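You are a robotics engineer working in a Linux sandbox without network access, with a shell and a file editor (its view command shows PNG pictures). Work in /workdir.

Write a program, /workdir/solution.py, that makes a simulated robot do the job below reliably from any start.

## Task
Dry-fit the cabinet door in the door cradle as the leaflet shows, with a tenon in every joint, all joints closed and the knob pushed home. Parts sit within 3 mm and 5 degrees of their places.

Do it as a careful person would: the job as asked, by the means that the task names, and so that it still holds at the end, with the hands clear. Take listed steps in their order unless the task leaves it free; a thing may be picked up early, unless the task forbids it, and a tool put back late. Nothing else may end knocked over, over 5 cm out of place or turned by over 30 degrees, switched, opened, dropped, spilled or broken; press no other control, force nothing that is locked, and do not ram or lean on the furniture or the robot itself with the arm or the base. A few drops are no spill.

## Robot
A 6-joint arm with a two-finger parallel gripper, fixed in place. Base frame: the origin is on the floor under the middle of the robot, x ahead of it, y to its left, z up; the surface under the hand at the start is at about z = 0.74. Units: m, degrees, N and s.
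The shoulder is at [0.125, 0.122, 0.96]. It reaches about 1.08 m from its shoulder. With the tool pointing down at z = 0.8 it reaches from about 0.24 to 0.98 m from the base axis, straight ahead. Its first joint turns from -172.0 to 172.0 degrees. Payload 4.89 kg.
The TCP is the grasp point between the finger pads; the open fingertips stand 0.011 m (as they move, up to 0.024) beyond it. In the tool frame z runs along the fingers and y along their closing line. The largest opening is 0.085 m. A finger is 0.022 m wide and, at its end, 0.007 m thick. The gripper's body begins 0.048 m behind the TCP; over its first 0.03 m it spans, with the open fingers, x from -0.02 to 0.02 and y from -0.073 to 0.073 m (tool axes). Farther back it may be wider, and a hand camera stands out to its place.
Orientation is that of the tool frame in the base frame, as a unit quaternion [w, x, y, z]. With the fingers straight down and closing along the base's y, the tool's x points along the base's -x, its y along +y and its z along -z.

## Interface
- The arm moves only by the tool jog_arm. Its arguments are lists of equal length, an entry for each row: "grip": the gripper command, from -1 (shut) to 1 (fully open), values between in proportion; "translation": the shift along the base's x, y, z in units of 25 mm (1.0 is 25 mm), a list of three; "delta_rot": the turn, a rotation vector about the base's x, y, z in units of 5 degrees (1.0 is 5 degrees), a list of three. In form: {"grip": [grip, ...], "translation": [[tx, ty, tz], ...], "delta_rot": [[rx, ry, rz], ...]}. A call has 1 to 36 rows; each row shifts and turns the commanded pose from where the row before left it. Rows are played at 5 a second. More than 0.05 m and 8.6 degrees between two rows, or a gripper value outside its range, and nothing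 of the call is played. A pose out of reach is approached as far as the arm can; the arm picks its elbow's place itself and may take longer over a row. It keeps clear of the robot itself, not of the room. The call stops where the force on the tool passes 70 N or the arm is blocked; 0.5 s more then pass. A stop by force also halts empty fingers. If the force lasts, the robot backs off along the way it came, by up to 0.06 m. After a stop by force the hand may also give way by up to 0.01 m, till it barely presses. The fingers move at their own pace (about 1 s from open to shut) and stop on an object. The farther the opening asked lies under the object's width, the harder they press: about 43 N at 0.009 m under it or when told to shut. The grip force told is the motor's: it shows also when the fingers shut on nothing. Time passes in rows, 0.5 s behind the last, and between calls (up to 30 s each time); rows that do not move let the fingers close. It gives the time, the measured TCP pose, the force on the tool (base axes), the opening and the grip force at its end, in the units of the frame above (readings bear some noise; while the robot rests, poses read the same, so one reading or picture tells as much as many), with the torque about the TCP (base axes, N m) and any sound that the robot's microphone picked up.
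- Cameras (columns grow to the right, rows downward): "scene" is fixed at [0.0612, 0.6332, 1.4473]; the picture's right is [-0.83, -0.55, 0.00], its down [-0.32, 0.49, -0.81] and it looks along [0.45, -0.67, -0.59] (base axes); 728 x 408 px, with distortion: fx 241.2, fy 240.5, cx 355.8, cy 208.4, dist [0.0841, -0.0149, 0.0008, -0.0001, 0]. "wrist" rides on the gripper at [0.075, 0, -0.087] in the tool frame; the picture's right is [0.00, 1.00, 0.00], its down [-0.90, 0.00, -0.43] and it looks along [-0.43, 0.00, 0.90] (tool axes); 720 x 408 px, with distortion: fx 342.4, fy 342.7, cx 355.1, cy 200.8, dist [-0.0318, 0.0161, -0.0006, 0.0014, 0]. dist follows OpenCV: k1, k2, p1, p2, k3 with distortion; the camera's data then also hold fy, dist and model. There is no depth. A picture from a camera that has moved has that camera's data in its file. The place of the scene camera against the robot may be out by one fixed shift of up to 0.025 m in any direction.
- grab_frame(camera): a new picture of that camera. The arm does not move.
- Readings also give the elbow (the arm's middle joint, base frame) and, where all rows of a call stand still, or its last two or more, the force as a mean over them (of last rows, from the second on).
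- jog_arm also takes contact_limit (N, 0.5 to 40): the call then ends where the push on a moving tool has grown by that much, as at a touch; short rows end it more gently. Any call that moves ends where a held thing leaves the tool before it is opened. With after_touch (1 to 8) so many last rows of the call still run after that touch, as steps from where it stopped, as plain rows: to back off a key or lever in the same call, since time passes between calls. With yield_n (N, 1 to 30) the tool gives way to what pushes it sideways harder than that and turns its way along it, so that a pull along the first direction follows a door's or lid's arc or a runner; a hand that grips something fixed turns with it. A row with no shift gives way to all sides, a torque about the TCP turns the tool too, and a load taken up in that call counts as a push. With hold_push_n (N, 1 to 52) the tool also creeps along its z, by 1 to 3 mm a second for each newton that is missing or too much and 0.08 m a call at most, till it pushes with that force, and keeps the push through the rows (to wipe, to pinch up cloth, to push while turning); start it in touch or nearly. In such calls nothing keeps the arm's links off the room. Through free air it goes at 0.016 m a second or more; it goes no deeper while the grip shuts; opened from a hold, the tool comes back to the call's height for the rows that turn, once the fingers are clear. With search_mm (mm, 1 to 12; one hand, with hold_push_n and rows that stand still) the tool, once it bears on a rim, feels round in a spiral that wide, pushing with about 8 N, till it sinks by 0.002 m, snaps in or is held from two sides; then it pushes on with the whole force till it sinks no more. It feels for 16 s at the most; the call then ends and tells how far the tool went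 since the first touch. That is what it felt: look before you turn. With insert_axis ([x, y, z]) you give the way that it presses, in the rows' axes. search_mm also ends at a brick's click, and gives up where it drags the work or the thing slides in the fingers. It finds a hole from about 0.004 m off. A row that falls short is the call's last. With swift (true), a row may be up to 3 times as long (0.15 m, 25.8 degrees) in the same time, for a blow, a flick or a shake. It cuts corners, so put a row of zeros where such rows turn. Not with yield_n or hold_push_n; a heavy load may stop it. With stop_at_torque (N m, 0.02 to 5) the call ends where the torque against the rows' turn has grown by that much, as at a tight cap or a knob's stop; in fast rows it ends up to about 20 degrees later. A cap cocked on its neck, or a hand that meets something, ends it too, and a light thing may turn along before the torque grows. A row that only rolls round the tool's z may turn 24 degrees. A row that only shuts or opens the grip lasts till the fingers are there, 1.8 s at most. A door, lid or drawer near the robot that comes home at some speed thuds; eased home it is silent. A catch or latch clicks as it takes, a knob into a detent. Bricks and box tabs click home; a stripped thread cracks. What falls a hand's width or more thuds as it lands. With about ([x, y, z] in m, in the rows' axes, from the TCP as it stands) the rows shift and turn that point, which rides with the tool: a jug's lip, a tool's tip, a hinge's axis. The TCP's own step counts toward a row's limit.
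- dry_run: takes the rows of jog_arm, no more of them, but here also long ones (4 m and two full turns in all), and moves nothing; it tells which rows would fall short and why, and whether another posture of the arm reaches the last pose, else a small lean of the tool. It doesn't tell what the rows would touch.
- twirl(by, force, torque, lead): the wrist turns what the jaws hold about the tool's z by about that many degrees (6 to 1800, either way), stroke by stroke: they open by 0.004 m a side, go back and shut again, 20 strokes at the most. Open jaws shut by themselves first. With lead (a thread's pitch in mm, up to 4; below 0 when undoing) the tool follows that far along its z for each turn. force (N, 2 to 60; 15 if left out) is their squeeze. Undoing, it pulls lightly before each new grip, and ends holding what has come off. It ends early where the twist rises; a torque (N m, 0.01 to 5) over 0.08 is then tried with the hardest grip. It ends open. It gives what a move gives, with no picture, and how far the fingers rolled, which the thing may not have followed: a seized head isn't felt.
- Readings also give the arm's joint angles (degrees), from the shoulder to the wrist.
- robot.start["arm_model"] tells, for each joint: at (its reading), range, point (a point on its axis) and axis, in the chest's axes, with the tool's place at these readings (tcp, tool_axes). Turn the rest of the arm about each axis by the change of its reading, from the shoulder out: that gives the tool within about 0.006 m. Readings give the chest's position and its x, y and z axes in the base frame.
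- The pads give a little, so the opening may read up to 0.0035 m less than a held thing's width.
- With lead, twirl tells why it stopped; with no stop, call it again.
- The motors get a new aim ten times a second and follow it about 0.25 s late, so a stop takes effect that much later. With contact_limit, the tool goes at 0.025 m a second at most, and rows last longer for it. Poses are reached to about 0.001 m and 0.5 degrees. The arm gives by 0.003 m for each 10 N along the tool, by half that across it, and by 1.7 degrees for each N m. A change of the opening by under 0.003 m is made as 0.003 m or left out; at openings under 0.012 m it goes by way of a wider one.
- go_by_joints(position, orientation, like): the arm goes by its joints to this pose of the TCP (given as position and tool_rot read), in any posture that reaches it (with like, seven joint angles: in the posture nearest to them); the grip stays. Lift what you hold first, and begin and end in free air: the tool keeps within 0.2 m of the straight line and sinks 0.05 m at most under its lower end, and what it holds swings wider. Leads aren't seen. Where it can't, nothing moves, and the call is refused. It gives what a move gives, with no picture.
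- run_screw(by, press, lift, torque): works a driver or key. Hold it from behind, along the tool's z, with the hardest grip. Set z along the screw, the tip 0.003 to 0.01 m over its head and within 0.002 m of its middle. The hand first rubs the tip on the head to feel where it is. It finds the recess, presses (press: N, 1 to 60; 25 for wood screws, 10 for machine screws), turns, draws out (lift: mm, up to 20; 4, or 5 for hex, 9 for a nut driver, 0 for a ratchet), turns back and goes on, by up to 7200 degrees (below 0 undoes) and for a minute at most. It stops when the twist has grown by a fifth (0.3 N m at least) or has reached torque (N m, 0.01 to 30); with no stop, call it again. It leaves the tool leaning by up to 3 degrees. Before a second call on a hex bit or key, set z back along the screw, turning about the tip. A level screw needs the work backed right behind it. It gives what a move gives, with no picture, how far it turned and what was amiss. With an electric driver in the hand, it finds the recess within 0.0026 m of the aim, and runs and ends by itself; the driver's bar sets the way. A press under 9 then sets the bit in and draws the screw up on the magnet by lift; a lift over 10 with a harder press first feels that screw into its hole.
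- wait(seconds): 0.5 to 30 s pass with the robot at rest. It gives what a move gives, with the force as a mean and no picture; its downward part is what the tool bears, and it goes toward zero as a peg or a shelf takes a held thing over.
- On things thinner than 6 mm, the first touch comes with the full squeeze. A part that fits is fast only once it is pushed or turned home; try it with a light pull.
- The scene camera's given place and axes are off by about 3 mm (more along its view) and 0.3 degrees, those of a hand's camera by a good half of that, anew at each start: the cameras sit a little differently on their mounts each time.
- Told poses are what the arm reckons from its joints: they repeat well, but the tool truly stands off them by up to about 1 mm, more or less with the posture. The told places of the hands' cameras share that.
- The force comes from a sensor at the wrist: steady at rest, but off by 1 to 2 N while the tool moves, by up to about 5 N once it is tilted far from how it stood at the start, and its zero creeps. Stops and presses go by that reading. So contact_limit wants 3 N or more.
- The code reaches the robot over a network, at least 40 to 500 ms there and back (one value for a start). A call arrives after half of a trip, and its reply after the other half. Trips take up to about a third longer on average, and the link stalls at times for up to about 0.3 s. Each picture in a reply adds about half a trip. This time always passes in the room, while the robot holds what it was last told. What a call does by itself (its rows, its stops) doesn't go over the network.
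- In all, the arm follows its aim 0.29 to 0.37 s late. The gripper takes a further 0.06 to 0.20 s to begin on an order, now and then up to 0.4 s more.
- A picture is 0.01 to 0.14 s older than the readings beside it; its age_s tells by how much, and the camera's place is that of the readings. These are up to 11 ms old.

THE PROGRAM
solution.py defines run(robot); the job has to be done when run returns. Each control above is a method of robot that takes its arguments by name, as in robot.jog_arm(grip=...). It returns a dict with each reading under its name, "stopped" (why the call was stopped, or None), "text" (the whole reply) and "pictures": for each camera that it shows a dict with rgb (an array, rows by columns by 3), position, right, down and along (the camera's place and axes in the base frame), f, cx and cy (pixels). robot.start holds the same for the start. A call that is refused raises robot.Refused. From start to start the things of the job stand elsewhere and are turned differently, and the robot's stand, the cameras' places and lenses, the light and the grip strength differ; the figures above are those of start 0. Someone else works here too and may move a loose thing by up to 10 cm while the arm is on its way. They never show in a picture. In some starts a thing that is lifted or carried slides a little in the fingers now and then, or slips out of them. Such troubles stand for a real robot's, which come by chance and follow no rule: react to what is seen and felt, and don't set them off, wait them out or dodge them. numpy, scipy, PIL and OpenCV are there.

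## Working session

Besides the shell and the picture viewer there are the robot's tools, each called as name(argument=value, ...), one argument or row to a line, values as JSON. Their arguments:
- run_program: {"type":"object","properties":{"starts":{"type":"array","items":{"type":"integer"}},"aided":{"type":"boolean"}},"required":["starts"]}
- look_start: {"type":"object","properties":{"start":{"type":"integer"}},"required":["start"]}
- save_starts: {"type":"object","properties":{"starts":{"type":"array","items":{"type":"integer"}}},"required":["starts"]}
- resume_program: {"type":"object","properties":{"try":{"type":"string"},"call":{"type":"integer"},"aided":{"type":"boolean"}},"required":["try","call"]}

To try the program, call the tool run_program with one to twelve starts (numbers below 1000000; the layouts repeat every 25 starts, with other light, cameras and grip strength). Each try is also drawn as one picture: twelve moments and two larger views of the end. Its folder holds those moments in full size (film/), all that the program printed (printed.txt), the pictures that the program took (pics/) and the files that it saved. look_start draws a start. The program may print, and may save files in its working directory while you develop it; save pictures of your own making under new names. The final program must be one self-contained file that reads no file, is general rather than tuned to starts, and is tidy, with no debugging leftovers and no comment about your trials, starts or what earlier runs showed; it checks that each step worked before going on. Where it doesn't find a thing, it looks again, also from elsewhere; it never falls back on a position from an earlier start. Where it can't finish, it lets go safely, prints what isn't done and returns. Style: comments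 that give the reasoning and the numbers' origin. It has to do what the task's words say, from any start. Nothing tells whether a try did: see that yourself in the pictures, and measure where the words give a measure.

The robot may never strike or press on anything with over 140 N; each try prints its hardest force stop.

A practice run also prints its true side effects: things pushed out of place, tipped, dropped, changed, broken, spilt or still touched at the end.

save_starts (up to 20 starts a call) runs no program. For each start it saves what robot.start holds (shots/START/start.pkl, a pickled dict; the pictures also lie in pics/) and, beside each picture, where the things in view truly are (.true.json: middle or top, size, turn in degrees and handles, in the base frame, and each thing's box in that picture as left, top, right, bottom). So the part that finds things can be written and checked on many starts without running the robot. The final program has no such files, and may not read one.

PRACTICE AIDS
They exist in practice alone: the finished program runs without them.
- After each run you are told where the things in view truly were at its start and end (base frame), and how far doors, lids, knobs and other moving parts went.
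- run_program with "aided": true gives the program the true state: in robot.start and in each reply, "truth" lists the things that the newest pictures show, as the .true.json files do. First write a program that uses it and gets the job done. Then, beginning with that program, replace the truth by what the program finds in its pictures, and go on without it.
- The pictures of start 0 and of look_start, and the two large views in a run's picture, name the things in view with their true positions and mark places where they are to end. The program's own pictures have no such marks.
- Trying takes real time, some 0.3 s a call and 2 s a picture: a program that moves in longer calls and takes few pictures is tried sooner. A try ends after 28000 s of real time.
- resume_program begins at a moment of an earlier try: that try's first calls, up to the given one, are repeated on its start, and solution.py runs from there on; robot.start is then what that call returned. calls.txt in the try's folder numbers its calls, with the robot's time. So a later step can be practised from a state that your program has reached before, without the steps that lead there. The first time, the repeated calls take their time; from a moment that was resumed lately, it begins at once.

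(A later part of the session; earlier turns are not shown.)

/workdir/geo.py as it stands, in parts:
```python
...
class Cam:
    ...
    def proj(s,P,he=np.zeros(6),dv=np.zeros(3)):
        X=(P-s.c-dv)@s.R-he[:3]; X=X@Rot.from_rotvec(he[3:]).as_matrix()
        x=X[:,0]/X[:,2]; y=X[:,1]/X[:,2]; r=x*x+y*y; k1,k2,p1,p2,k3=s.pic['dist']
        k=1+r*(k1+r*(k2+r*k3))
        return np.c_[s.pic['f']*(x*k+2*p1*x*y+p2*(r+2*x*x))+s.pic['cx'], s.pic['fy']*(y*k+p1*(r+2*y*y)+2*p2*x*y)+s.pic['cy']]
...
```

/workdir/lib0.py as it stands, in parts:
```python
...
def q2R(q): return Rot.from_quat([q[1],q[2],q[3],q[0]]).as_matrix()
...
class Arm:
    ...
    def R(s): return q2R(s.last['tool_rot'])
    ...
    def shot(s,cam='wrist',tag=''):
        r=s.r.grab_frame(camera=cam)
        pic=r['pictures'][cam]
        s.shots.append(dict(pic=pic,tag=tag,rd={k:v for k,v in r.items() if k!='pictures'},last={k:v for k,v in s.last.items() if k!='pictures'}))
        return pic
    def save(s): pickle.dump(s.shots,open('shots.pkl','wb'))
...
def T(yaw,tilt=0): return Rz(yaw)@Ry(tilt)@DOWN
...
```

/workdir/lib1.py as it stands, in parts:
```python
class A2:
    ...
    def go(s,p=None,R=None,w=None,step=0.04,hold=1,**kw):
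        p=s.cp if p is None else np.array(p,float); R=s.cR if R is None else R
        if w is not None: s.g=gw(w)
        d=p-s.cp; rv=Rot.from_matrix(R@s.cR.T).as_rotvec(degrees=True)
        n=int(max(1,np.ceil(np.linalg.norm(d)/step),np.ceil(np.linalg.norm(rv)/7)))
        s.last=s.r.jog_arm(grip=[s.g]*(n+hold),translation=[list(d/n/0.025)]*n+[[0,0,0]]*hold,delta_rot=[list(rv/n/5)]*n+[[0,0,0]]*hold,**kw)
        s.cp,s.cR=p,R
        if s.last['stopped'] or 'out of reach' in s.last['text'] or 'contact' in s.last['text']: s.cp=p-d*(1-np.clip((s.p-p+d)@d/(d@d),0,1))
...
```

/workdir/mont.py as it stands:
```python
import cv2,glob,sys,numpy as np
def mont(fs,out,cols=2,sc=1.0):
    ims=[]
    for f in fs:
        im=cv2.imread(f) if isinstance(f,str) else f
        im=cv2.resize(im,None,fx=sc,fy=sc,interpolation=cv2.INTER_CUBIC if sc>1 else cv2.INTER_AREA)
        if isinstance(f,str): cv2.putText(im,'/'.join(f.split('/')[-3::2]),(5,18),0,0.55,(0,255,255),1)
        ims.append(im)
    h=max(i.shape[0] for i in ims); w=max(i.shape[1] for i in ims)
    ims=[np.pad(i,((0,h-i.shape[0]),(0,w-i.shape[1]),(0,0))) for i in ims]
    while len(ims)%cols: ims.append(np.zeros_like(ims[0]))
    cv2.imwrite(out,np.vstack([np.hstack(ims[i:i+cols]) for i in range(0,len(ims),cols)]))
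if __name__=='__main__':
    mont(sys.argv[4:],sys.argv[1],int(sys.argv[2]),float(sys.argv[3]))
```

```bash
cd /workdir && ls runs/010_start0/pics runs/010_start0/film runs/008_start0/pics | head -120 | tr '\n' ' '; cat knob.py; python3 -c "
import pickle
d=pickle.load(open('shots/0/start.pkl','rb'))
print(d['arm_model']); print(d.keys())
for L in range(12):
    d=pickle.load(open(f'shots/{L}/start.pkl','rb')); print(L,d['position'],d['chest position'],d['chest axes'][0],d['arm_model']['point'][0],d['joint angles'])
"
```

```text
runs/008_start0/pics: 000_scene.json 000_scene.png 000_wrist.json 000_wrist.png 118_wrist.json 118_wrist.png 122_wrist.json 122_wrist.png 125_wrist.json 125_wrist.png 128_wrist.json 128_wrist.png 136_wrist.json 136_wrist.png 141_wrist.json 141_wrist.png 143_wrist.json 143_wrist.png 146_wrist.json 146_wrist.png 198_wrist.json 198_wrist.png 206_wrist.json 206_wrist.png 213_wrist.json 213_wrist.png 215_wrist.json 215_wrist.png 218_wrist.json 218_wrist.png  runs/010_start0/film: 00_374s.png 01_374s.png 02_395s.png 03_395s.png 04_416s.png 05_416s.png 06_438s.png 07_438s.png 08_464s.png 09_464s.png 10_474s.png 11_474s.png  runs/010_start0/pics: 220_wrist.json 220_wrist.png 230_wrist.json 230_wrist.png 235_wrist.json 235_wrist.png 244_wrist.json 244_wrist.png 253_wrist.json 253_wrist.png 257_wrist.json 257_wrist.png 262_wrist.json 262_wrist.png 268_wrist.json 268_wrist.png 274_wrist.json 274_wrist.png 277_wrist.json 277_wrist.png 280_wrist.json 280_wrist.png 283_wrist.json 283_wrist.png def knob(a):
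    a.go([0.6,-0.13,1.03],T(0),0.045); R=T(90,10)
    head=np.array([0.6067,-0.161,0.7725]); a.go([0.6,-0.16,0.95],R); aim(a,head+[0,0,0.03],R,np.array([0,0,0.012]),n=3); a.shot(tag='pre'); a.go(a.cp-[0,0,0.03],step=0.01,hold=2)
    off=a.R.T@(np.array([0.6067,-0.161,0.74])-a.p); off[1]=0; print(off)
    a.go(w=0,hold=2); a.go([0.6,-0.16,0.95]); a.shot(tag='held'); a.go(R=T(0))
    R=T(0,-80); a.go([0.6,-0.1,0.96],R); aim(a,np.array([0.69,-0.0999,0.938]),R,off); a.shot(tag='aim'); aim(a,np.array([0.698,-0.0999,0.938]),R,off); a.shot(tag='aim')
    for k in range(9):
        a.go(a.cp+[0.003,0,0],hold=3); print(np.round((a.p+a.R@off)*1000,1),end=' '); a.pr('push')
        if k in(2,5,8): a.shot(tag='push')
    a.go(a.cp-[0.003*(k+1)-0.016,0,0],step=0.003); a.pr('back'); a.shot(tag='back')
    a.go(w=0.05,hold=2); a.pr('open'); a.go(a.cp-0.05*R[:,2]); a.shot(tag='after')
    a.go([0.6,-0.1,1.0]); a.go([0.67,-0.1,1.0],T(0,20),0.085); a.shot(tag='top')
{'at': [-28.16, 9.28, 0.0, 102.55, 111.84, 90.01, -28.15], 'range': [[-170.0, 170.0], [-95.0, 112.0], [0.0, 0.0], [2.0, 164.0], [-66.0, 273.0], [-170.0, 170.0], [-175.0, 175.0]], 'point': [[0.06, 0.0, 0.0], [0.1251, 0.1217, 0.0], [0.1251, 0.1217, 0.0], [0.1237, -0.0262, 0.4194], [0.4445, -0.1979, 0.2737], [0.5045, -0.086, 0.2737], [0.5927, -0.1332, 0.1737]], 'axis': [[0.0, 0.0, 1.0], [0.472, 0.8816, 0.0], [0.0, 0.0, 0.0], [0.472, 0.8816, 0.0], [-0.472, -0.8816, 0.0], [-0.8816, 0.472, -0.0003], [0.0002, -0.0003, -1.0]], 'slides': [False, False, False, False, False, False, False], 'tcp': [0.5927, -0.1332, 0.0317], 'tool_axes': [[-1.0, 0.0002, -0.0002], [0.0002, 1.0, -0.0003], [0.0002, -0.0003, -1.0]]}
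dict_keys(['stopped', 'text', 'time_s', 'position', 'tool_rot', 'wrist_force', 'ft_torque', 'grip_width', 'finger_force', 'joint angles', 'elbow', 'chest position', 'chest axes', 'pictures', 'arm_model'])
0 [0.5928, -0.1331, 0.9917] [-0.0002, -0.0001, 0.96] [1.0, 0.0004, 0.0] [0.06, 0.0, 0.0] [-28.2, 9.3, 0.0, 102.5, 111.8, 90.0, -28.1]
1 [0.5902, -0.2456, 1.0255] [0.0001, 0.0, 0.96] [1.0, 0.0004, 0.0] [0.06, 0.0, 0.0] [-38.1, 12.4, 0.0, 93.5, 106.0, 90.0, -38.2]
2 [0.3442, -0.4092, 1.0081] [0.0001, -0.0, 0.96] [1.0, 0.0004, 0.0] [0.06, 0.0, 0.0] [-70.8, 1.6, 0.0, 108.5, 110.1, 90.0, -70.9]
3 [0.5584, 0.0544, 1.0069] [-0.0001, 0.0001, 0.9599] [1.0, 0.0, 0.0] [0.06, 0.0, 0.0] [-9.3, 2.0, 0.0, 108.2, 110.3, 90.0, -9.4]
4 [0.4527, -0.1159, 1.0943] [-0.0001, 0.0001, 0.96] [1.0, 0.0004, 0.0] [0.06, 0.0, 0.0] [-35.5, -14.1, 0.0, 109.4, 95.3, 90.0, -35.5]
5 [0.3857, -0.434, 1.0919] [0.0001, -0.0, 0.96] [1.0, 0.0, 0.0] [0.06, 0.0, 0.0] [-67.5, 4.9, 0.0, 92.4, 97.4, 89.9, -67.5]
6 [0.4695, -0.0686, 0.9894] [-0.0, 0.0001, 0.9601] [1.0, 0.0004, 0.0] [0.06, 0.0, 0.0] [-28.3, -9.5, 0.0, 121.7, 112.2, 90.1, -28.5]
7 [0.5642, -0.2055, 1.0672] [-0.0002, -0.0, 0.9599] [1.0, 0.0004, 0.0] [0.06, 0.0, 0.0] [-36.4, 5.7, 0.0, 95.1, 100.8, 90.1, -36.5]
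8 [0.3492, -0.311, 1.0505] [0.0001, -0.0001, 0.9599] [1.0, 0.0004, 0.0] [0.06, 0.0, 0.0] [-65.5, -10.8, 0.0, 113.3, 102.6, 90.0, -65.5]
9 [0.498, 0.3548, 1.0538] [0.0, 0.0001, 0.96] [1.0, 0.0004, 0.0] [0.06, 0.0, 0.0] [25.2, 8.7, 0.0, 93.6, 102.4, 90.0, 25.2]
10 [0.5702, 0.0559, 1.0673] [0.0001, -0.0001, 0.9602] [1.0, 0.0004, 0.0] [0.06, 0.0, 0.0] [-8.9, 1.5, 0.0, 99.6, 101.0, 90.0, -9.1]
11 [0.4569, 0.2485, 1.0342] [-0.0002, 0.0, 0.9599] [1.0, 0.0, 0.0] [0.06, 0.0, 0.0] [15.4, -3.8, 0.0, 109.8, 106.0, 90.0, 15.4]
```

```bash
cd /workdir && cat > main.py <<'E'
def run(robot):
    a=A2(robot)
    a.go([*a.cp[:2],1.1])
    a.go([0.9,-0.07,1.06],T(0,-15),hold=2)
    a.go([0.7,-0.07,0.96],T(0,-40),hold=2)
    for w in (0.085,0.06,0.04,0.028,0.02,0.008):
        a.go(w=w,hold=4); a.shot(tag='w')
    a.go([0.6,-0.07,1.1],T(0),0.085)
    a.go([0.5,0.3,1.1]); 
    a.go([0.26,0.38,1.14],hold=2)
    for yaw,w in ((35,0.085),(-55,0.085),(-55,0.02),(125,0.02)):
        if yaw==125: a.go(R=T(35))
        a.go(R=T(yaw),w=w,hold=4); a.shot('scene',tag='hand')
    a.save()
E
cat lib0.py lib1.py main.py > solution.py
```

```text
(no output)
```

run_program(
  starts=[25],
  aided=true,
)

```text
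start 25: the program ran to its end; ended at 45 s after 27 calls; force stops 0; side effects: none; picture: runs/013_start25/film.png
truly, at the start (base frame, m): plain door stile middle [0.817, -0.089, 0.762], turned 100.0 degrees; bored door stile middle [0.524, -0.125, 0.762], turned 96.0 degrees; door end rail middle [0.55, 0.08, 0.795], turned 67.0 degrees; beech tenon middle [0.706, -0.358, 0.772], turned -71.0 degrees; beech tenon middle [0.779, -0.401, 0.772], turned -71.0 degrees; twin-grooved rail middle [0.551, 0.352, 0.795], turned -156.0 degrees; beech tenon middle [0.727, -0.419, 0.772], turned -71.0 degrees; beech tenon middle [0.81, -0.323, 0.772], turned -71.0 degrees; door end rail middle [0.893, 0.206, 0.795], turned -136.0 degrees; beech tenon middle [0.758, -0.341, 0.772], turned -71.0 degrees; beech tenon middle [0.831, -0.384, 0.772], turned -71.0 degrees; walnut door panel middle [0.71, 0.2, 0.81], turned -90.0 degrees; walnut door panel middle [0.77, 0.2, 0.81], turned -90.0 degrees; walnut door knob middle [0.607, -0.161, 0.76], turned 156.0 degrees; rail stand middle [0.65, 0.2, 0.752], turned -90.0 degrees
truly, at the end (base frame, m): plain door stile middle [0.817, -0.089, 0.762], turned 100.0 degrees; bored door stile middle [0.524, -0.125, 0.762], turned 96.0 degrees; door end rail middle [0.55, 0.08, 0.795], turned 67.0 degrees; beech tenon middle [0.706, -0.358, 0.772], turned -71.0 degrees; beech tenon middle [0.779, -0.401, 0.772], turned -71.0 degrees; twin-grooved rail middle [0.551, 0.352, 0.795], turned -156.0 degrees; beech tenon middle [0.727, -0.419, 0.772], turned -71.0 degrees; beech tenon middle [0.81, -0.323, 0.772], turned -71.0 degrees; door end rail middle [0.893, 0.206, 0.795], turned -136.0 degrees; beech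 tenon middle [0.758, -0.341, 0.772], turned -71.0 degrees; beech tenon middle [0.831, -0.384, 0.772], turned -71.0 degrees; walnut door panel middle [0.71, 0.2, 0.81], turned -90.0 degrees; walnut door panel middle [0.77, 0.2, 0.81], turned -90.0 degrees; walnut door knob middle [0.607, -0.161, 0.76], turned 156.0 degrees
```

```bash
cd /workdir && python3 mont.py pics/m1.png 3 0.75 $(ls runs/013_start25/pics/*_wrist.png | tail -n +2) && python3 - <<'E'
import pickle,cv2,numpy as np
from lib0 import *
from geo import Cam
from mont import mont
S=pickle.load(open('runs/013_start25/shots.pkl','rb'))
ims=[]
for s in S:
    if s['tag']!='hand': continue
    c=Cam(s['pic']); p=np.array(s['last']['position']); R=q2R(s['last']['tool_rot'])
    u=c.proj(np.array([p-0.1*R[:,2]]))[0].astype(int); k=4
    x0,y0=max(u[0]-100,0),max(u[1]-110,0)
    im=cv2.resize(s['pic']['rgb'][y0:y0+200,x0:x0+200,::-1],None,fx=k,fy=k,interpolation=cv2.INTER_CUBIC)
    im=(255*(im/255.)**0.55).astype(np.uint8)
    for q,col in (([0,0,0],(0,0,255)),([0.075,0,-0.087],(0,255,0)),([0.075,0.03,-0.087],(0,255,255)),([0.075,-0.03,-0.087],(0,255,255)),([0,0,-0.048],(255,0,0))):
        v=(c.proj(np.array([p+R@q]))[0]-[x0,y0]+.5)*k; cv2.circle(im,tuple(v.astype(int)),3,col,-1)
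    ims.append(im)
mont(ims,'pics/m2.png',2,0.85)
E
```

```text
(no output)
```

View /workdir/pics/m1.png

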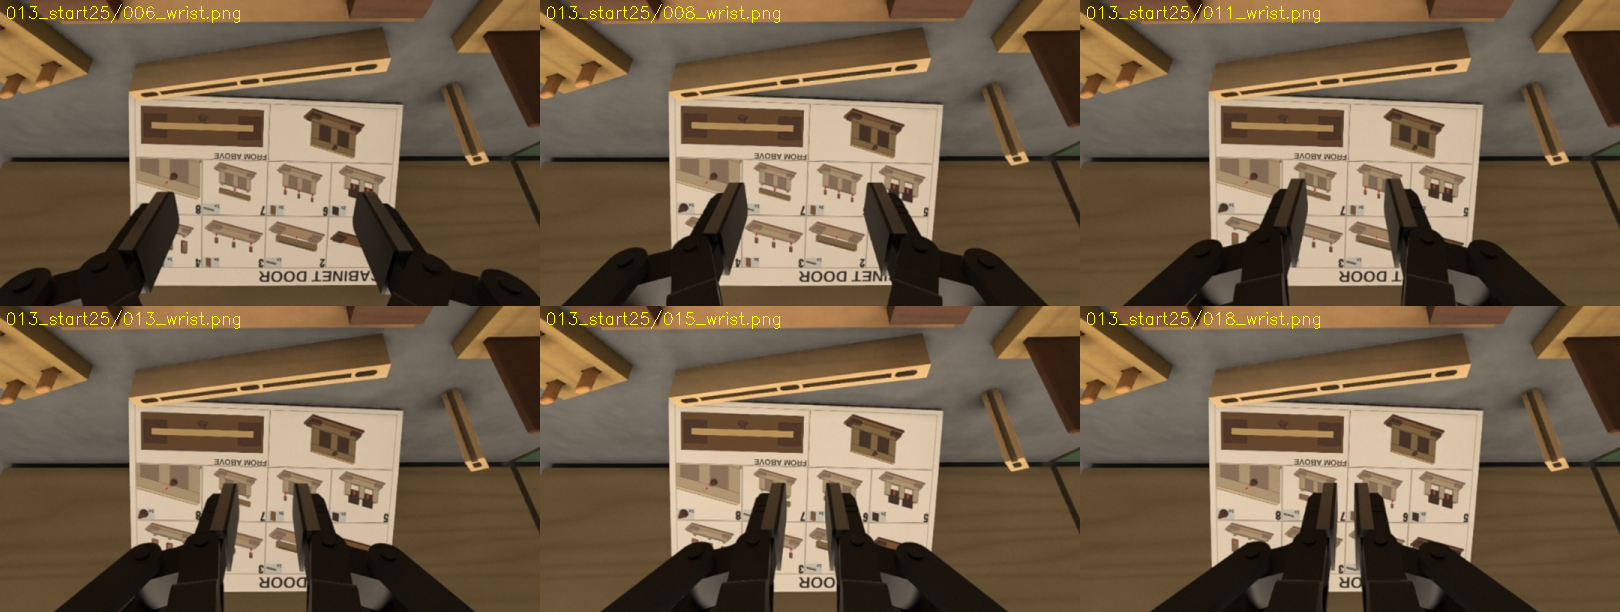

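View /workdir/pics/m2.png

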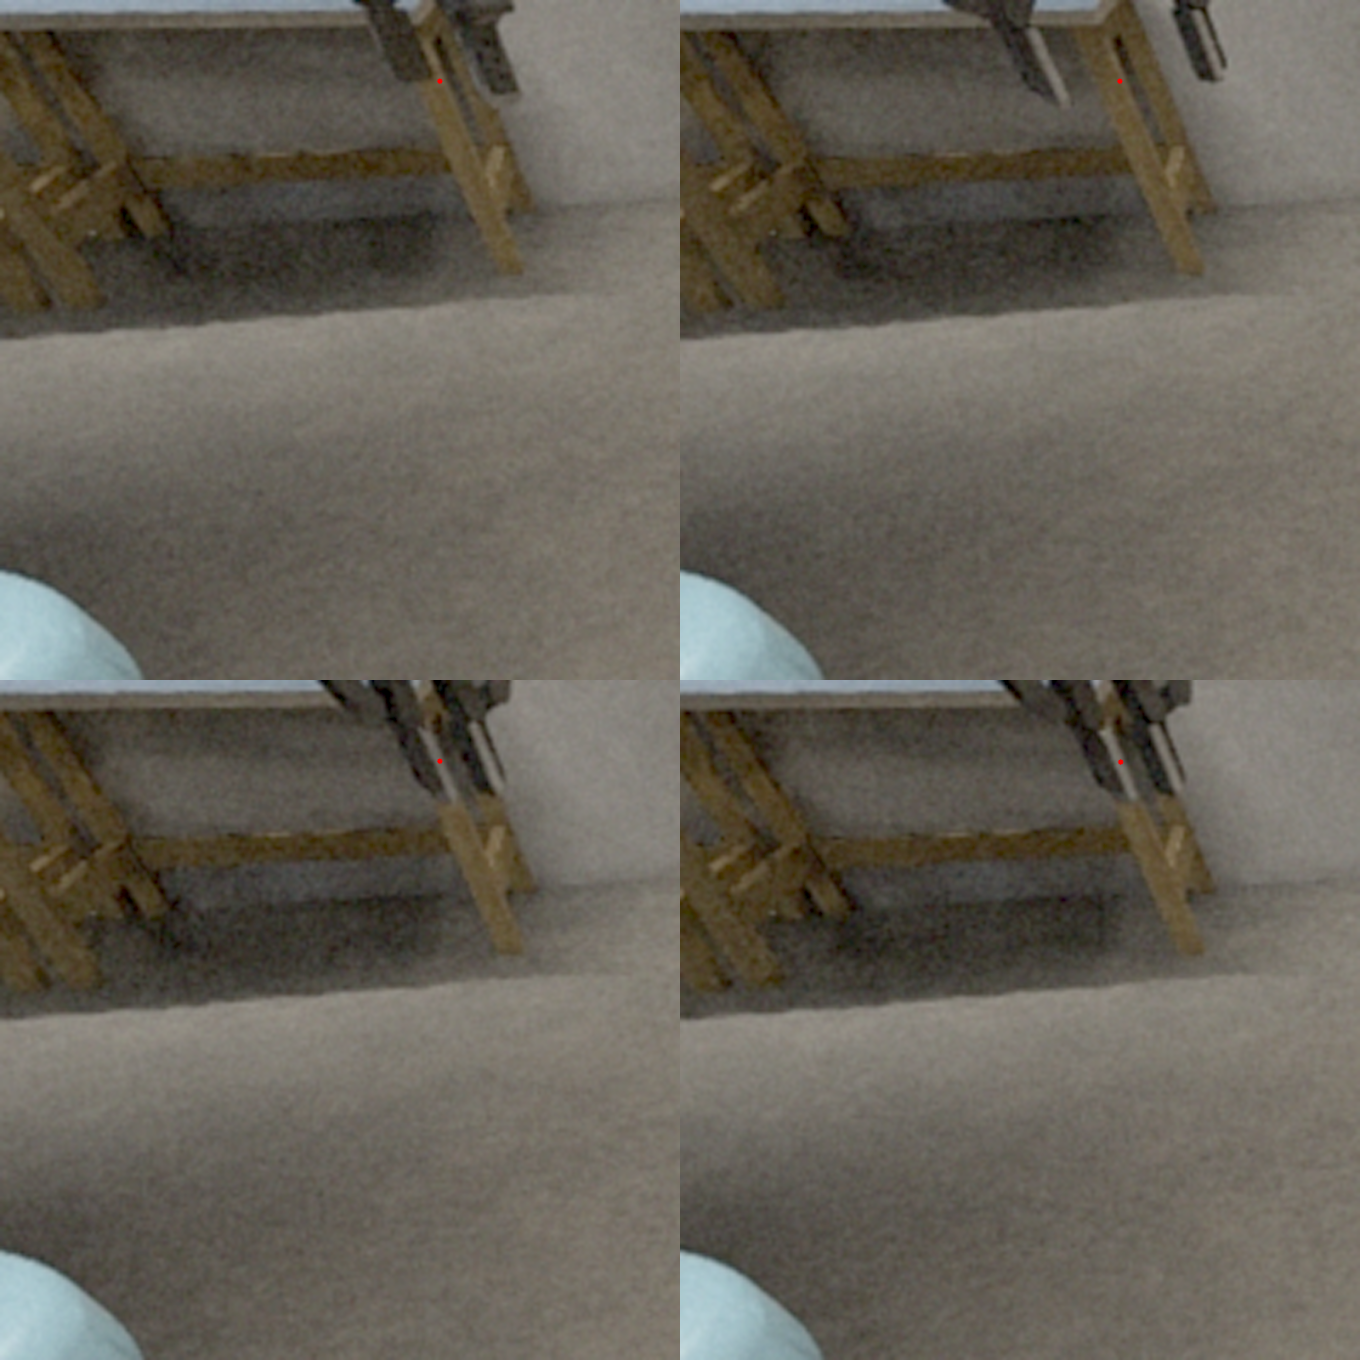

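```bash
cd /workdir && python3 - <<'E'
import pickle,numpy as np
S=pickle.load(open('runs/013_start25/shots.pkl','rb'))
p=S[-1]['pic']; print({k:v for k,v in p.items() if k!='rgb'})
E
cat > main.py <<'E'
def run(robot):
    a=A2(robot)
    c=robot.start['pictures']['scene']; p=np.array(c['position'])+0.33*np.array(c['along'])+[0,0,-0.09]; print(p,c['position'])
    a.go([*a.cp[:2],1.1])
    a.go([0.5,0.3,1.1]); 
    a.go(p,hold=2)
    y0=np.degrees(np.arctan2(c['along'][1],c['along'][0]))
    for yaw,w in ((y0,0.085),(y0+90,0.085),(y0+180,0.02),(y0+135,0.02)):
        a.go(R=T(yaw),w=w,hold=4); a.shot('scene',tag='hand')
    a.save()
E
cat lib0.py lib1.py main.py > solution.py
```

```text
{'position': array([ 0.4069, -0.4822,  1.2858]), 'right': array([ 0.932 , -0.3625,  0.    ]), 'down': array([-0.2348, -0.6037, -0.7619]), 'along': array([ 0.2762,  0.71  , -0.6477]), 'f': 312.5, 'cx': 355.8, 'cy': 208.4, 'fy': 311.7, 'dist': array([ 0.0841, -0.0149,  0.0008, -0.0001,  0.    ]), 'model': 'radial', 'age_s': 0.014}
```

```bash
cd /workdir && python3 - <<'E'
import pickle,numpy as np,json
for L in range(12):
    a=json.load(open(f'runs/012_start{25+L}/pics/000_scene.json')); b=json.load(open(f'shots/{L}/pics/000_scene.json'))
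    print(L,a['position'],a['f'],'|',b['position'],b['f'])
E
python3 mont.py pics/m1.png 2 1 runs/013_start25/pics/000_scene.png $(ls runs/013_start25/pics/*_scene.png | tail -n 1) runs/013_start25/film/03* runs/012_start25/film/02*
```

```text
0 [0.4069, -0.4822, 1.2858] 312.5 | [0.0612, 0.6332, 1.4473] 241.2
1 [0.4081, -0.4896, 1.4408] 312.7 | [0.0711, 0.6436, 1.4501] 260.0
2 [0.0703, -0.4895, 1.4517] 291.5 | [0.3927, -0.6399, 1.4404] 227.6
3 [0.239, -0.4862, 1.2937] 264.1 | [0.0606, 0.4821, 1.2882] 250.6
4 [0.0718, 0.5023, 1.4499] 213.0 | [0.0654, 0.4913, 1.4443] 296.8
5 [0.2342, 0.6314, 1.4532] 313.6 | [0.3982, -0.4859, 1.4414] 242.7
6 [0.3972, -0.6308, 1.2862] 278.0 | [0.2257, -0.631, 1.2868] 249.4
7 [0.4162, 0.6387, 1.2867] 241.3 | [0.2244, 0.6291, 1.2891] 298.3
8 [0.4123, -0.6351, 1.4461] 253.6 | [0.4031, 0.6321, 1.4448] 290.7
9 [0.0632, 0.4828, 1.2898] 321.6 | [0.4194, -0.6394, 1.4503] 225.8
10 [0.3927, -0.6351, 1.4434] 213.9 | [0.4155, -0.492, 1.4441] 273.2
11 [0.4014, -0.6307, 1.4461] 268.8 | [0.407, -0.6321, 1.4461] 306.9
```

View /workdir/pics/m1.png

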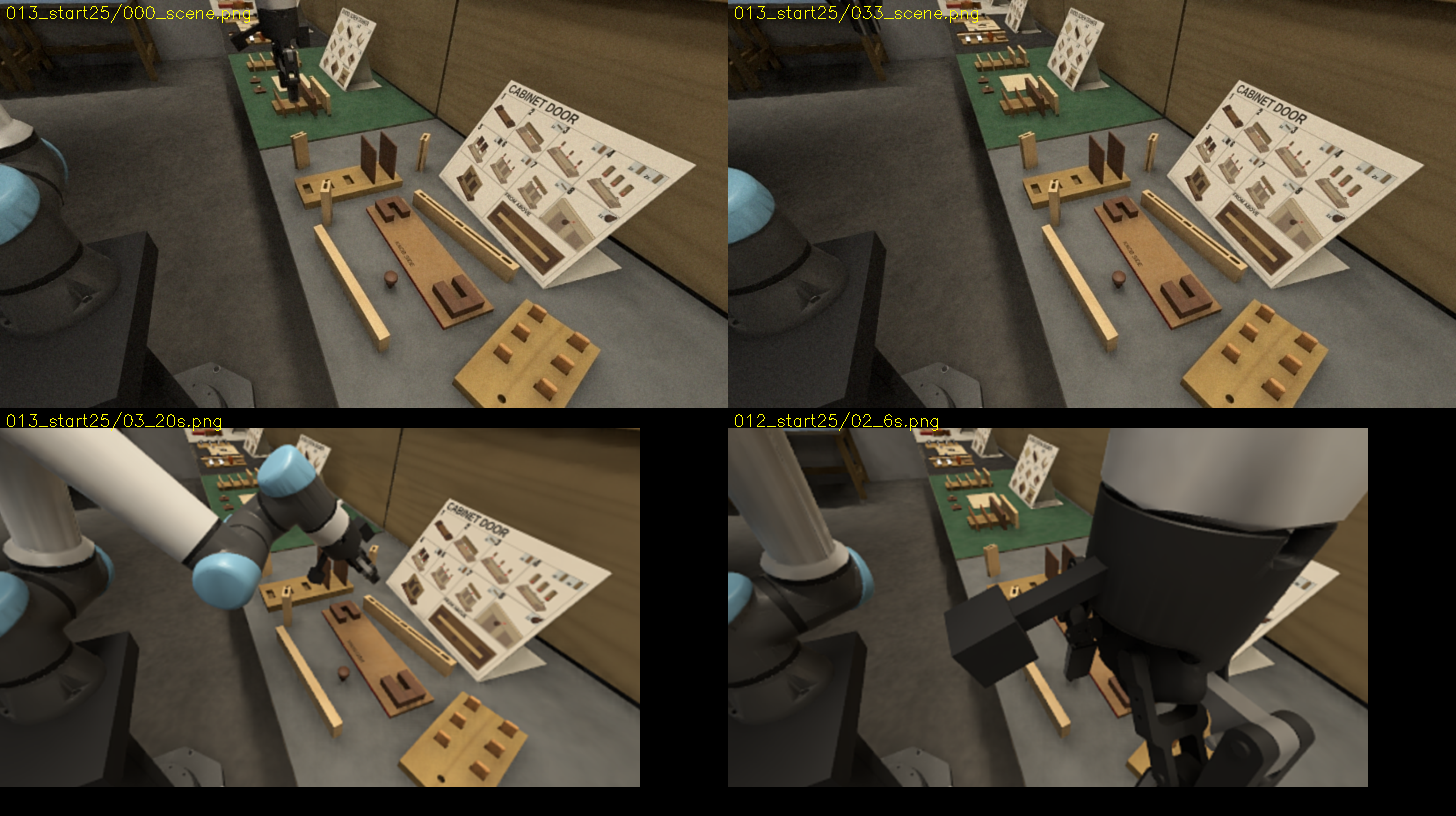

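```bash
cd /workdir && cat > main.py <<'E'
def run(robot):
    a=A2(robot)
    def rows(ds,**kw):
        a.last=robot.jog_arm(grip=[1.0]*len(ds),translation=[list(np.array(d)/25.) for d in ds],delta_rot=[[0,0,0]]*len(ds),**kw)
        a.cp=a.cp+np.sum(ds,0)/1000
        e=(a.p-a.cp)*1000; er=Rot.from_matrix(a.R@a.cR.T).as_rotvec(degrees=True)
        return '%5.1f %5.1f %5.1f |%5.2f %5.2f %5.2f'%(*e,*er)
    Z=[0,0,0]
    for P,yaw in (([0.71,-0.2,0.9],90),([0.8,0.05,0.95],-90)):
        a.go([*a.cp[:2],1.0]); a.go([P[0],P[1],1.0],T(yaw)); a.go(P,hold=2)
        print('arrive',rows([Z,Z]))
        for c in ([0,0],[0.5,0],[0,0.5],[-0.5,0],[0,-0.5],[0,0]):
            print('bob',c,rows([[c[0],c[1],5],Z,[0,0,-2.5],[0,0,-2.5],Z]),'   down3',rows([[0,0,-1.5]]*2+[Z],contact_limit=8),'  up3',rows([[0,0,3],Z]))
        for k in range(6): print('step',rows([[0,0,-2]]*2+[Z]))
        for c in ([0.5,0],[0.5,0],[0.5,0],[0,0.5],[0,0.5],[0,0.5],[-0.5,-0.5],[-0.5,-0.5]): print('side',c,rows([[c[0],c[1],0],Z]))
        for k in range(3): print('rest',rows([Z]*5))
E
cat lib0.py lib1.py main.py > solution.py
```

```text
(no output)
```

run_program(
  starts=[25],
  aided=true,
)

```text
start 25: the program ran to its end; ended at 113 s after 78 calls; force stops 0; side effects: none; picture: runs/014_start25/film.png
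truly, at the start (base frame, m): plain door stile middle [0.817, -0.089, 0.762], turned 100.0 degrees; bored door stile middle [0.524, -0.125, 0.762], turned 96.0 degrees; door end rail middle [0.55, 0.08, 0.795], turned 67.0 degrees; beech tenon middle [0.706, -0.358, 0.772], turned -71.0 degrees; beech tenon middle [0.779, -0.401, 0.772], turned -71.0 degrees; twin-grooved rail middle [0.551, 0.352, 0.795], turned -156.0 degrees; beech tenon middle [0.727, -0.419, 0.772], turned -71.0 degrees; beech tenon middle [0.81, -0.323, 0.772], turned -71.0 degrees; door end rail middle [0.893, 0.206, 0.795], turned -136.0 degrees; beech tenon middle [0.758, -0.341, 0.772], turned -71.0 degrees; beech tenon middle [0.831, -0.384, 0.772], turned -71.0 degrees; walnut door panel middle [0.71, 0.2, 0.81], turned -90.0 degrees; walnut door panel middle [0.77, 0.2, 0.81], turned -90.0 degrees; walnut door knob middle [0.607, -0.161, 0.76], turned 156.0 degrees; rail stand middle [0.65, 0.2, 0.752], turned -90.0 degrees
truly, at the end (base frame, m): plain door stile middle [0.817, -0.089, 0.762], turned 100.0 degrees; bored door stile middle [0.524, -0.125, 0.762], turned 96.0 degrees; door end rail middle [0.55, 0.08, 0.795], turned 67.0 degrees; beech tenon middle [0.706, -0.358, 0.772], turned -71.0 degrees; beech tenon middle [0.779, -0.401, 0.772], turned -71.0 degrees; twin-grooved rail middle [0.551, 0.352, 0.795], turned -156.0 degrees; beech tenon middle [0.727, -0.419, 0.772], turned -71.0 degrees; beech tenon middle [0.81, -0.323, 0.772], turned -71.0 degrees; door end rail middle [0.893, 0.206, 0.795], turned -136.0 degrees; beech tenon middle [0.758, -0.341, 0.772], turned -71.0 degrees; beech tenon middle [0.831, -0.384, 0.772], turned -71.0 degrees; walnut door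 panel middle [0.71, 0.2, 0.81], turned -90.0 degrees; walnut door panel middle [0.77, 0.2, 0.81], turned -90.0 degrees; walnut door knob middle [0.607, -0.161, 0.76], turned 156.0 degrees; cabinet door leaflet middle [1.001, -0.072, 0.873], turned -94.0 degrees; rail stand middle [0.65, 0.2, 0.752], turned -90.0 degrees
 0.1   0.2   0.3 | 0.08 -0.08 -0.16
step  -0.1  -0.3   0.6 | 0.08 -0.08 -0.16
step  -0.2   0.0  -0.4 | 0.16 -0.00 -0.16
step  -0.2  -0.2  -0.5 | 0.08 -0.08 -0.16
step   0.0  -0.2  -0.3 | 0.08 -0.08 -0.16
step  -0.1  -0.1   0.1 | 0.16 -0.00 -0.16
step  -0.2   0.0   0.1 | 0.08 -0.08 -0.16
side [0.5, 0]   0.2  -0.5   0.0 | 0.08 -0.08 -0.16
side [0.5, 0]  -0.3  -0.5   0.0 | 0.08 -0.08 -0.16
side [0.5, 0]   0.2  -0.7   0.1 | 0.08 -0.08 -0.16
side [0, 0.5]   0.6  -0.2   0.0 | 0.08 -0.08 -0.16
side [0, 0.5]  -0.3  -0.4  -0.1 | 0.08 -0.08 -0.16
side [0, 0.5]  -0.1   0.1   0.1 | 0.08 -0.08 -0.16
side [-0.5, -0.5]   0.1  -0.4   0.2 | 0.08 -0.08 -0.16
side [-0.5, -0.5]   0.4  -0.7   0.0 | 0.08 -0.08 -0.16
rest   0.4  -0.6   0.0 | 0.08 -0.08 -0.16
rest   0.4  -0.7   0.0 | 0.08 -0.08 -0.16
rest   0.4  -0.6   0.0 | 0.08 -0.08 -0.16
arrive  -1.3  -0.4   0.0 |-0.08  0.08  0.16
bob [0, 0]  -1.3  -0.4   0.2 |-0.08  0.08  0.16    down3  -1.1  -0.5   0.1 |-0.08  0.08  0.16   up3  -1.3  -0.5   0.2 |-0.08  0.08  0.16
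bob [0.5, 0]  -0.8  -0.8   0.3 |-0.08  0.08  0.16    down3  -0.8  -0.7   0.2 |-0.08  0.08  0.16   up3  -0.8  -0.6   0.5 |-0.08  0.08  0.16
bob [0, 0.5]  -1.2   0.0   0.1 |-0.08  0.08  0.16    down3  -1.2   0.0   0.2 |-0.08  0.08  0.16   up3  -1.3   0.2   0.6 |-0.08  0.08  0.16
bob [-0.5, 0]  -0.7   0.2   0.4 |-0.08  0.08  0.16    down3  -0.5   0.0   0.2 |-0.08  0.08  0.16   up3  -0.8  -0.1   0.3 |-0.08  0.08  0.16
bob [0, -0.5]  -1.0  -0.3   0.2 |-0.08  0.08  0.16    down3  -0.9  -0.3   0.0 |-0.08  0.08  0.16   up3  -1.0  -0.4   0.1 |-0.08  0.08  0.16
bob [0, 0]  -0.9  -0.4   0.2 |-0.08  0.08  0.16    down3  -0.9  -0.3   0.0 |-0.08  0.08  0.16   up3  -0.9  -0.4   0.2 |-0.08  0.08  0.16
step  -0.9  -0.3   0.5 |-0.08  0.08  0.16
step  -0.7  -0.3   0.1 |-0.08  0.08  0.16
step  -0.8  -0.2   0.1 |-0.08  0.08  0.16
step  -0.8  -0.1   0.1 |-0.08  0.08  0.16
step  -0.8  -0.3   0.2 |-0.08  0.08  0.16
step  -0.7  -0.3   0.5 |-0.08  0.08  0.16
side [0.5, 0]  -1.2  -0.3   0.6 |-0.08  0.08  0.16
side [0.5, 0]  -1.0  -0.5  -0.2 |-0.08  0.08  0.16
side [0.5, 0]  -1.5  -0.4  -0.2 |-0.08  0.08  0.16
side [0, 0.5]  -1.3   0.0  -0.2 |-0.08  0.08  0.16
side [0, 0.5]  -1.3  -0.5  -0.2 |-0.08  0.08  0.16
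side [0, 0.5]  -0.9   0.1  -0.2 |-0.08  0.08  0.16
side [-0.5, -0.5]  -0.6  -0.5  -0.3 |-0.08  0.08  0.16
side [-0.5, -0.5]  -0.1   0.0  -0.3 |-0.08  0.08  0.16
rest  -0.1   0.0  -0.3 |-0.08  0.08  0.16
rest  -0.1   0.0  -0.3 |-0.08  0.08  0.16
rest  -0.1   0.0  -0.3 |-0.08  0.08  0.16
```

```bash
cd /workdir && cat runs/014_start25/printed.txt
```

```text
arrive  -0.1  -0.5   0.2 | 0.08 -0.08 -0.16
bob [0, 0]  -0.3  -0.3   0.1 | 0.08 -0.08 -0.16    down3  -0.3  -0.3   0.2 | 0.08 -0.08 -0.16   up3  -0.2  -0.4   0.3 | 0.08 -0.08 -0.16
bob [0.5, 0]   0.1  -0.7   0.1 | 0.08 -0.08 -0.16    down3  -0.2  -0.6   0.2 | 0.08 -0.08 -0.16   up3   0.0  -0.4   0.2 | 0.08 -0.08 -0.16
bob [0, 0.5]   0.3   0.1  -0.2 | 0.08 -0.08 -0.16    down3   0.4  -0.1   0.3 | 0.08 -0.08 -0.16   up3   0.0   0.1   0.3 | 0.08 -0.08 -0.16
bob [-0.5, 0]   0.2  -0.8   0.2 | 0.08 -0.08 -0.16    down3   0.2  -0.6   0.0 | 0.08 -0.08 -0.16   up3   0.2  -0.7   0.1 | 0.08 -0.08 -0.16
bob [0, -0.5]   0.2  -0.1   0.2 | 0.08 -0.08 -0.16    down3   0.1   0.0   0.3 | 0.08 -0.08 -0.16   up3   0.3  -0.1   0.3 | 0.08 -0.08 -0.16
bob [0, 0]   0.2   0.0   0.1 | 0.08 -0.08 -0.16    down3   0.3   0.3   0.4 | 0.08 -0.08 -0.16   up3   0.1   0.2   0.3 | 0.08 -0.08 -0.16
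step  -0.1  -0.3   0.6 | 0.08 -0.08 -0.16
step  -0.2   0.0  -0.4 | 0.16 -0.00 -0.16
step  -0.2  -0.2  -0.5 | 0.08 -0.08 -0.16
step   0.0  -0.2  -0.3 | 0.08 -0.08 -0.16
step  -0.1  -0.1   0.1 | 0.16 -0.00 -0.16
step  -0.2   0.0   0.1 | 0.08 -0.08 -0.16
side [0.5, 0]   0.2  -0.5   0.0 | 0.08 -0.08 -0.16
side [0.5, 0]  -0.3  -0.5   0.0 | 0.08 -0.08 -0.16
side [0.5, 0]   0.2  -0.7   0.1 | 0.08 -0.08 -0.16
side [0, 0.5]   0.6  -0.2   0.0 | 0.08 -0.08 -0.16
side [0, 0.5]  -0.3  -0.4  -0.1 | 0.08 -0.08 -0.16
side [0, 0.5]  -0.1   0.1   0.1 | 0.08 -0.08 -0.16
side [-0.5, -0.5]   0.1  -0.4   0.2 | 0.08 -0.08 -0.16
side [-0.5, -0.5]   0.4  -0.7   0.0 | 0.08 -0.08 -0.16
rest   0.4  -0.6   0.0 | 0.08 -0.08 -0.16
rest   0.4  -0.7   0.0 | 0.08 -0.08 -0.16
rest   0.4  -0.6   0.0 | 0.08 -0.08 -0.16
arrive  -1.3  -0.4   0.0 |-0.08  0.08  0.16
bob [0, 0]  -1.3  -0.4   0.2 |-0.08  0.08  0.16    down3  -1.1  -0.5   0.1 |-0.08  0.08  0.16   up3  -1.3  -0.5   0.2 |-0.08  0.08  0.16
bob [0.5, 0]  -0.8  -0.8   0.3 |-0.08  0.08  0.16    down3  -0.8  -0.7   0.2 |-0.08  0.08  0.16   up3  -0.8  -0.6   0.5 |-0.08  0.08  0.16
bob [0, 0.5]  -1.2   0.0   0.1 |-0.08  0.08  0.16    down3  -1.2   0.0   0.2 |-0.08  0.08  0.16   up3  -1.3   0.2   0.6 |-0.08  0.08  0.16
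bob [-0.5, 0]  -0.7   0.2   0.4 |-0.08  0.08  0.16    down3  -0.5   0.0   0.2 |-0.08  0.08  0.16   up3  -0.8  -0.1   0.3 |-0.08  0.08  0.16
bob [0, -0.5]  -1.0  -0.3   0.2 |-0.08  0.08  0.16    down3  -0.9  -0.3   0.0 |-0.08  0.08  0.16   up3  -1.0  -0.4   0.1 |-0.08  0.08  0.16
bob [0, 0]  -0.9  -0.4   0.2 |-0.08  0.08  0.16    down3  -0.9  -0.3   0.0 |-0.08  0.08  0.16   up3  -0.9  -0.4   0.2 |-0.08  0.08  0.16
step  -0.9  -0.3   0.5 |-0.08  0.08  0.16
step  -0.7  -0.3   0.1 |-0.08  0.08  0.16
step  -0.8  -0.2   0.1 |-0.08  0.08  0.16
step  -0.8  -0.1   0.1 |-0.08  0.08  0.16
step  -0.8  -0.3   0.2 |-0.08  0.08  0.16
step  -0.7  -0.3   0.5 |-0.08  0.08  0.16
side [0.5, 0]  -1.2  -0.3   0.6 |-0.08  0.08  0.16
side [0.5, 0]  -1.0  -0.5  -0.2 |-0.08  0.08  0.16
side [0.5, 0]  -1.5  -0.4  -0.2 |-0.08  0.08  0.16
side [0, 0.5]  -1.3   0.0  -0.2 |-0.08  0.08  0.16
side [0, 0.5]  -1.3  -0.5  -0.2 |-0.08  0.08  0.16
side [0, 0.5]  -0.9   0.1  -0.2 |-0.08  0.08  0.16
side [-0.5, -0.5]  -0.6  -0.5  -0.3 |-0.08  0.08  0.16
side [-0.5, -0.5]  -0.1   0.0  -0.3 |-0.08  0.08  0.16
rest  -0.1   0.0  -0.3 |-0.08  0.08  0.16
rest  -0.1   0.0  -0.3 |-0.08  0.08  0.16
rest  -0.1   0.0  -0.3 |-0.08  0.08  0.16
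```

```bash
cd /workdir && python3 - <<'E'
import pickle,numpy as np
for r in ('005','006','008','010'):
    S=pickle.load(open(f'runs/{r}_start0/shots.pkl','rb'))
    print(r,' '.join(f"{i}:{s['tag']}" for i,s in enumerate(S)))
E
python3 - <<'E'
import pickle,cv2,sys
sys.path.insert(0,'/workdir')
from mont import mont
ims=[]
for r,idx in (('006',None),('010',None)):
    S=pickle.load(open(f'/workdir/runs/{r}_start0/shots.pkl','rb'))
    for i,s in enumerate(S):
        im=s['pic']['rgb'][...,::-1].copy(); cv2.putText(im,f'{r}:{i}',(5,40),0,1.4,(0,255,255),2); ims.append(im)
mont(ims,'/workdir/pics/m1.png',5,0.42)
E
```

```text
005 0:cradle 1:cradle 2:cradle 3:cradleA 4:cradleA 5:cradleA 6:cradleB 7:cradleB 8:cradleB 9:stile 10:stile 11:stile 12:stile 13:stile 14:stile 15:rail 16:rail 17:rail 18:rail 19:twin 20:twin 21:twin 22:panel 23:panel 24:tenon 25:tenon 26:tenon 27:tenon 28:knob 29:knob 30:knob 31:bored 32:bored
006 0:pre 1:held 2:over 3:in 4:after 5:pre 6:held 7:over 8:in 9:after 10:pre 11:held 12:over 13:in 14:after
008 0:held 1:over 2:in 3:after 4:held 5:over 6:in 7:after 8:door 9:held 10:over 11:in 12:after
010 0:pre 1:held 2:aim 3:aim 4:push 5:push 6:push 7:push 8:back 9:after 10:top
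```

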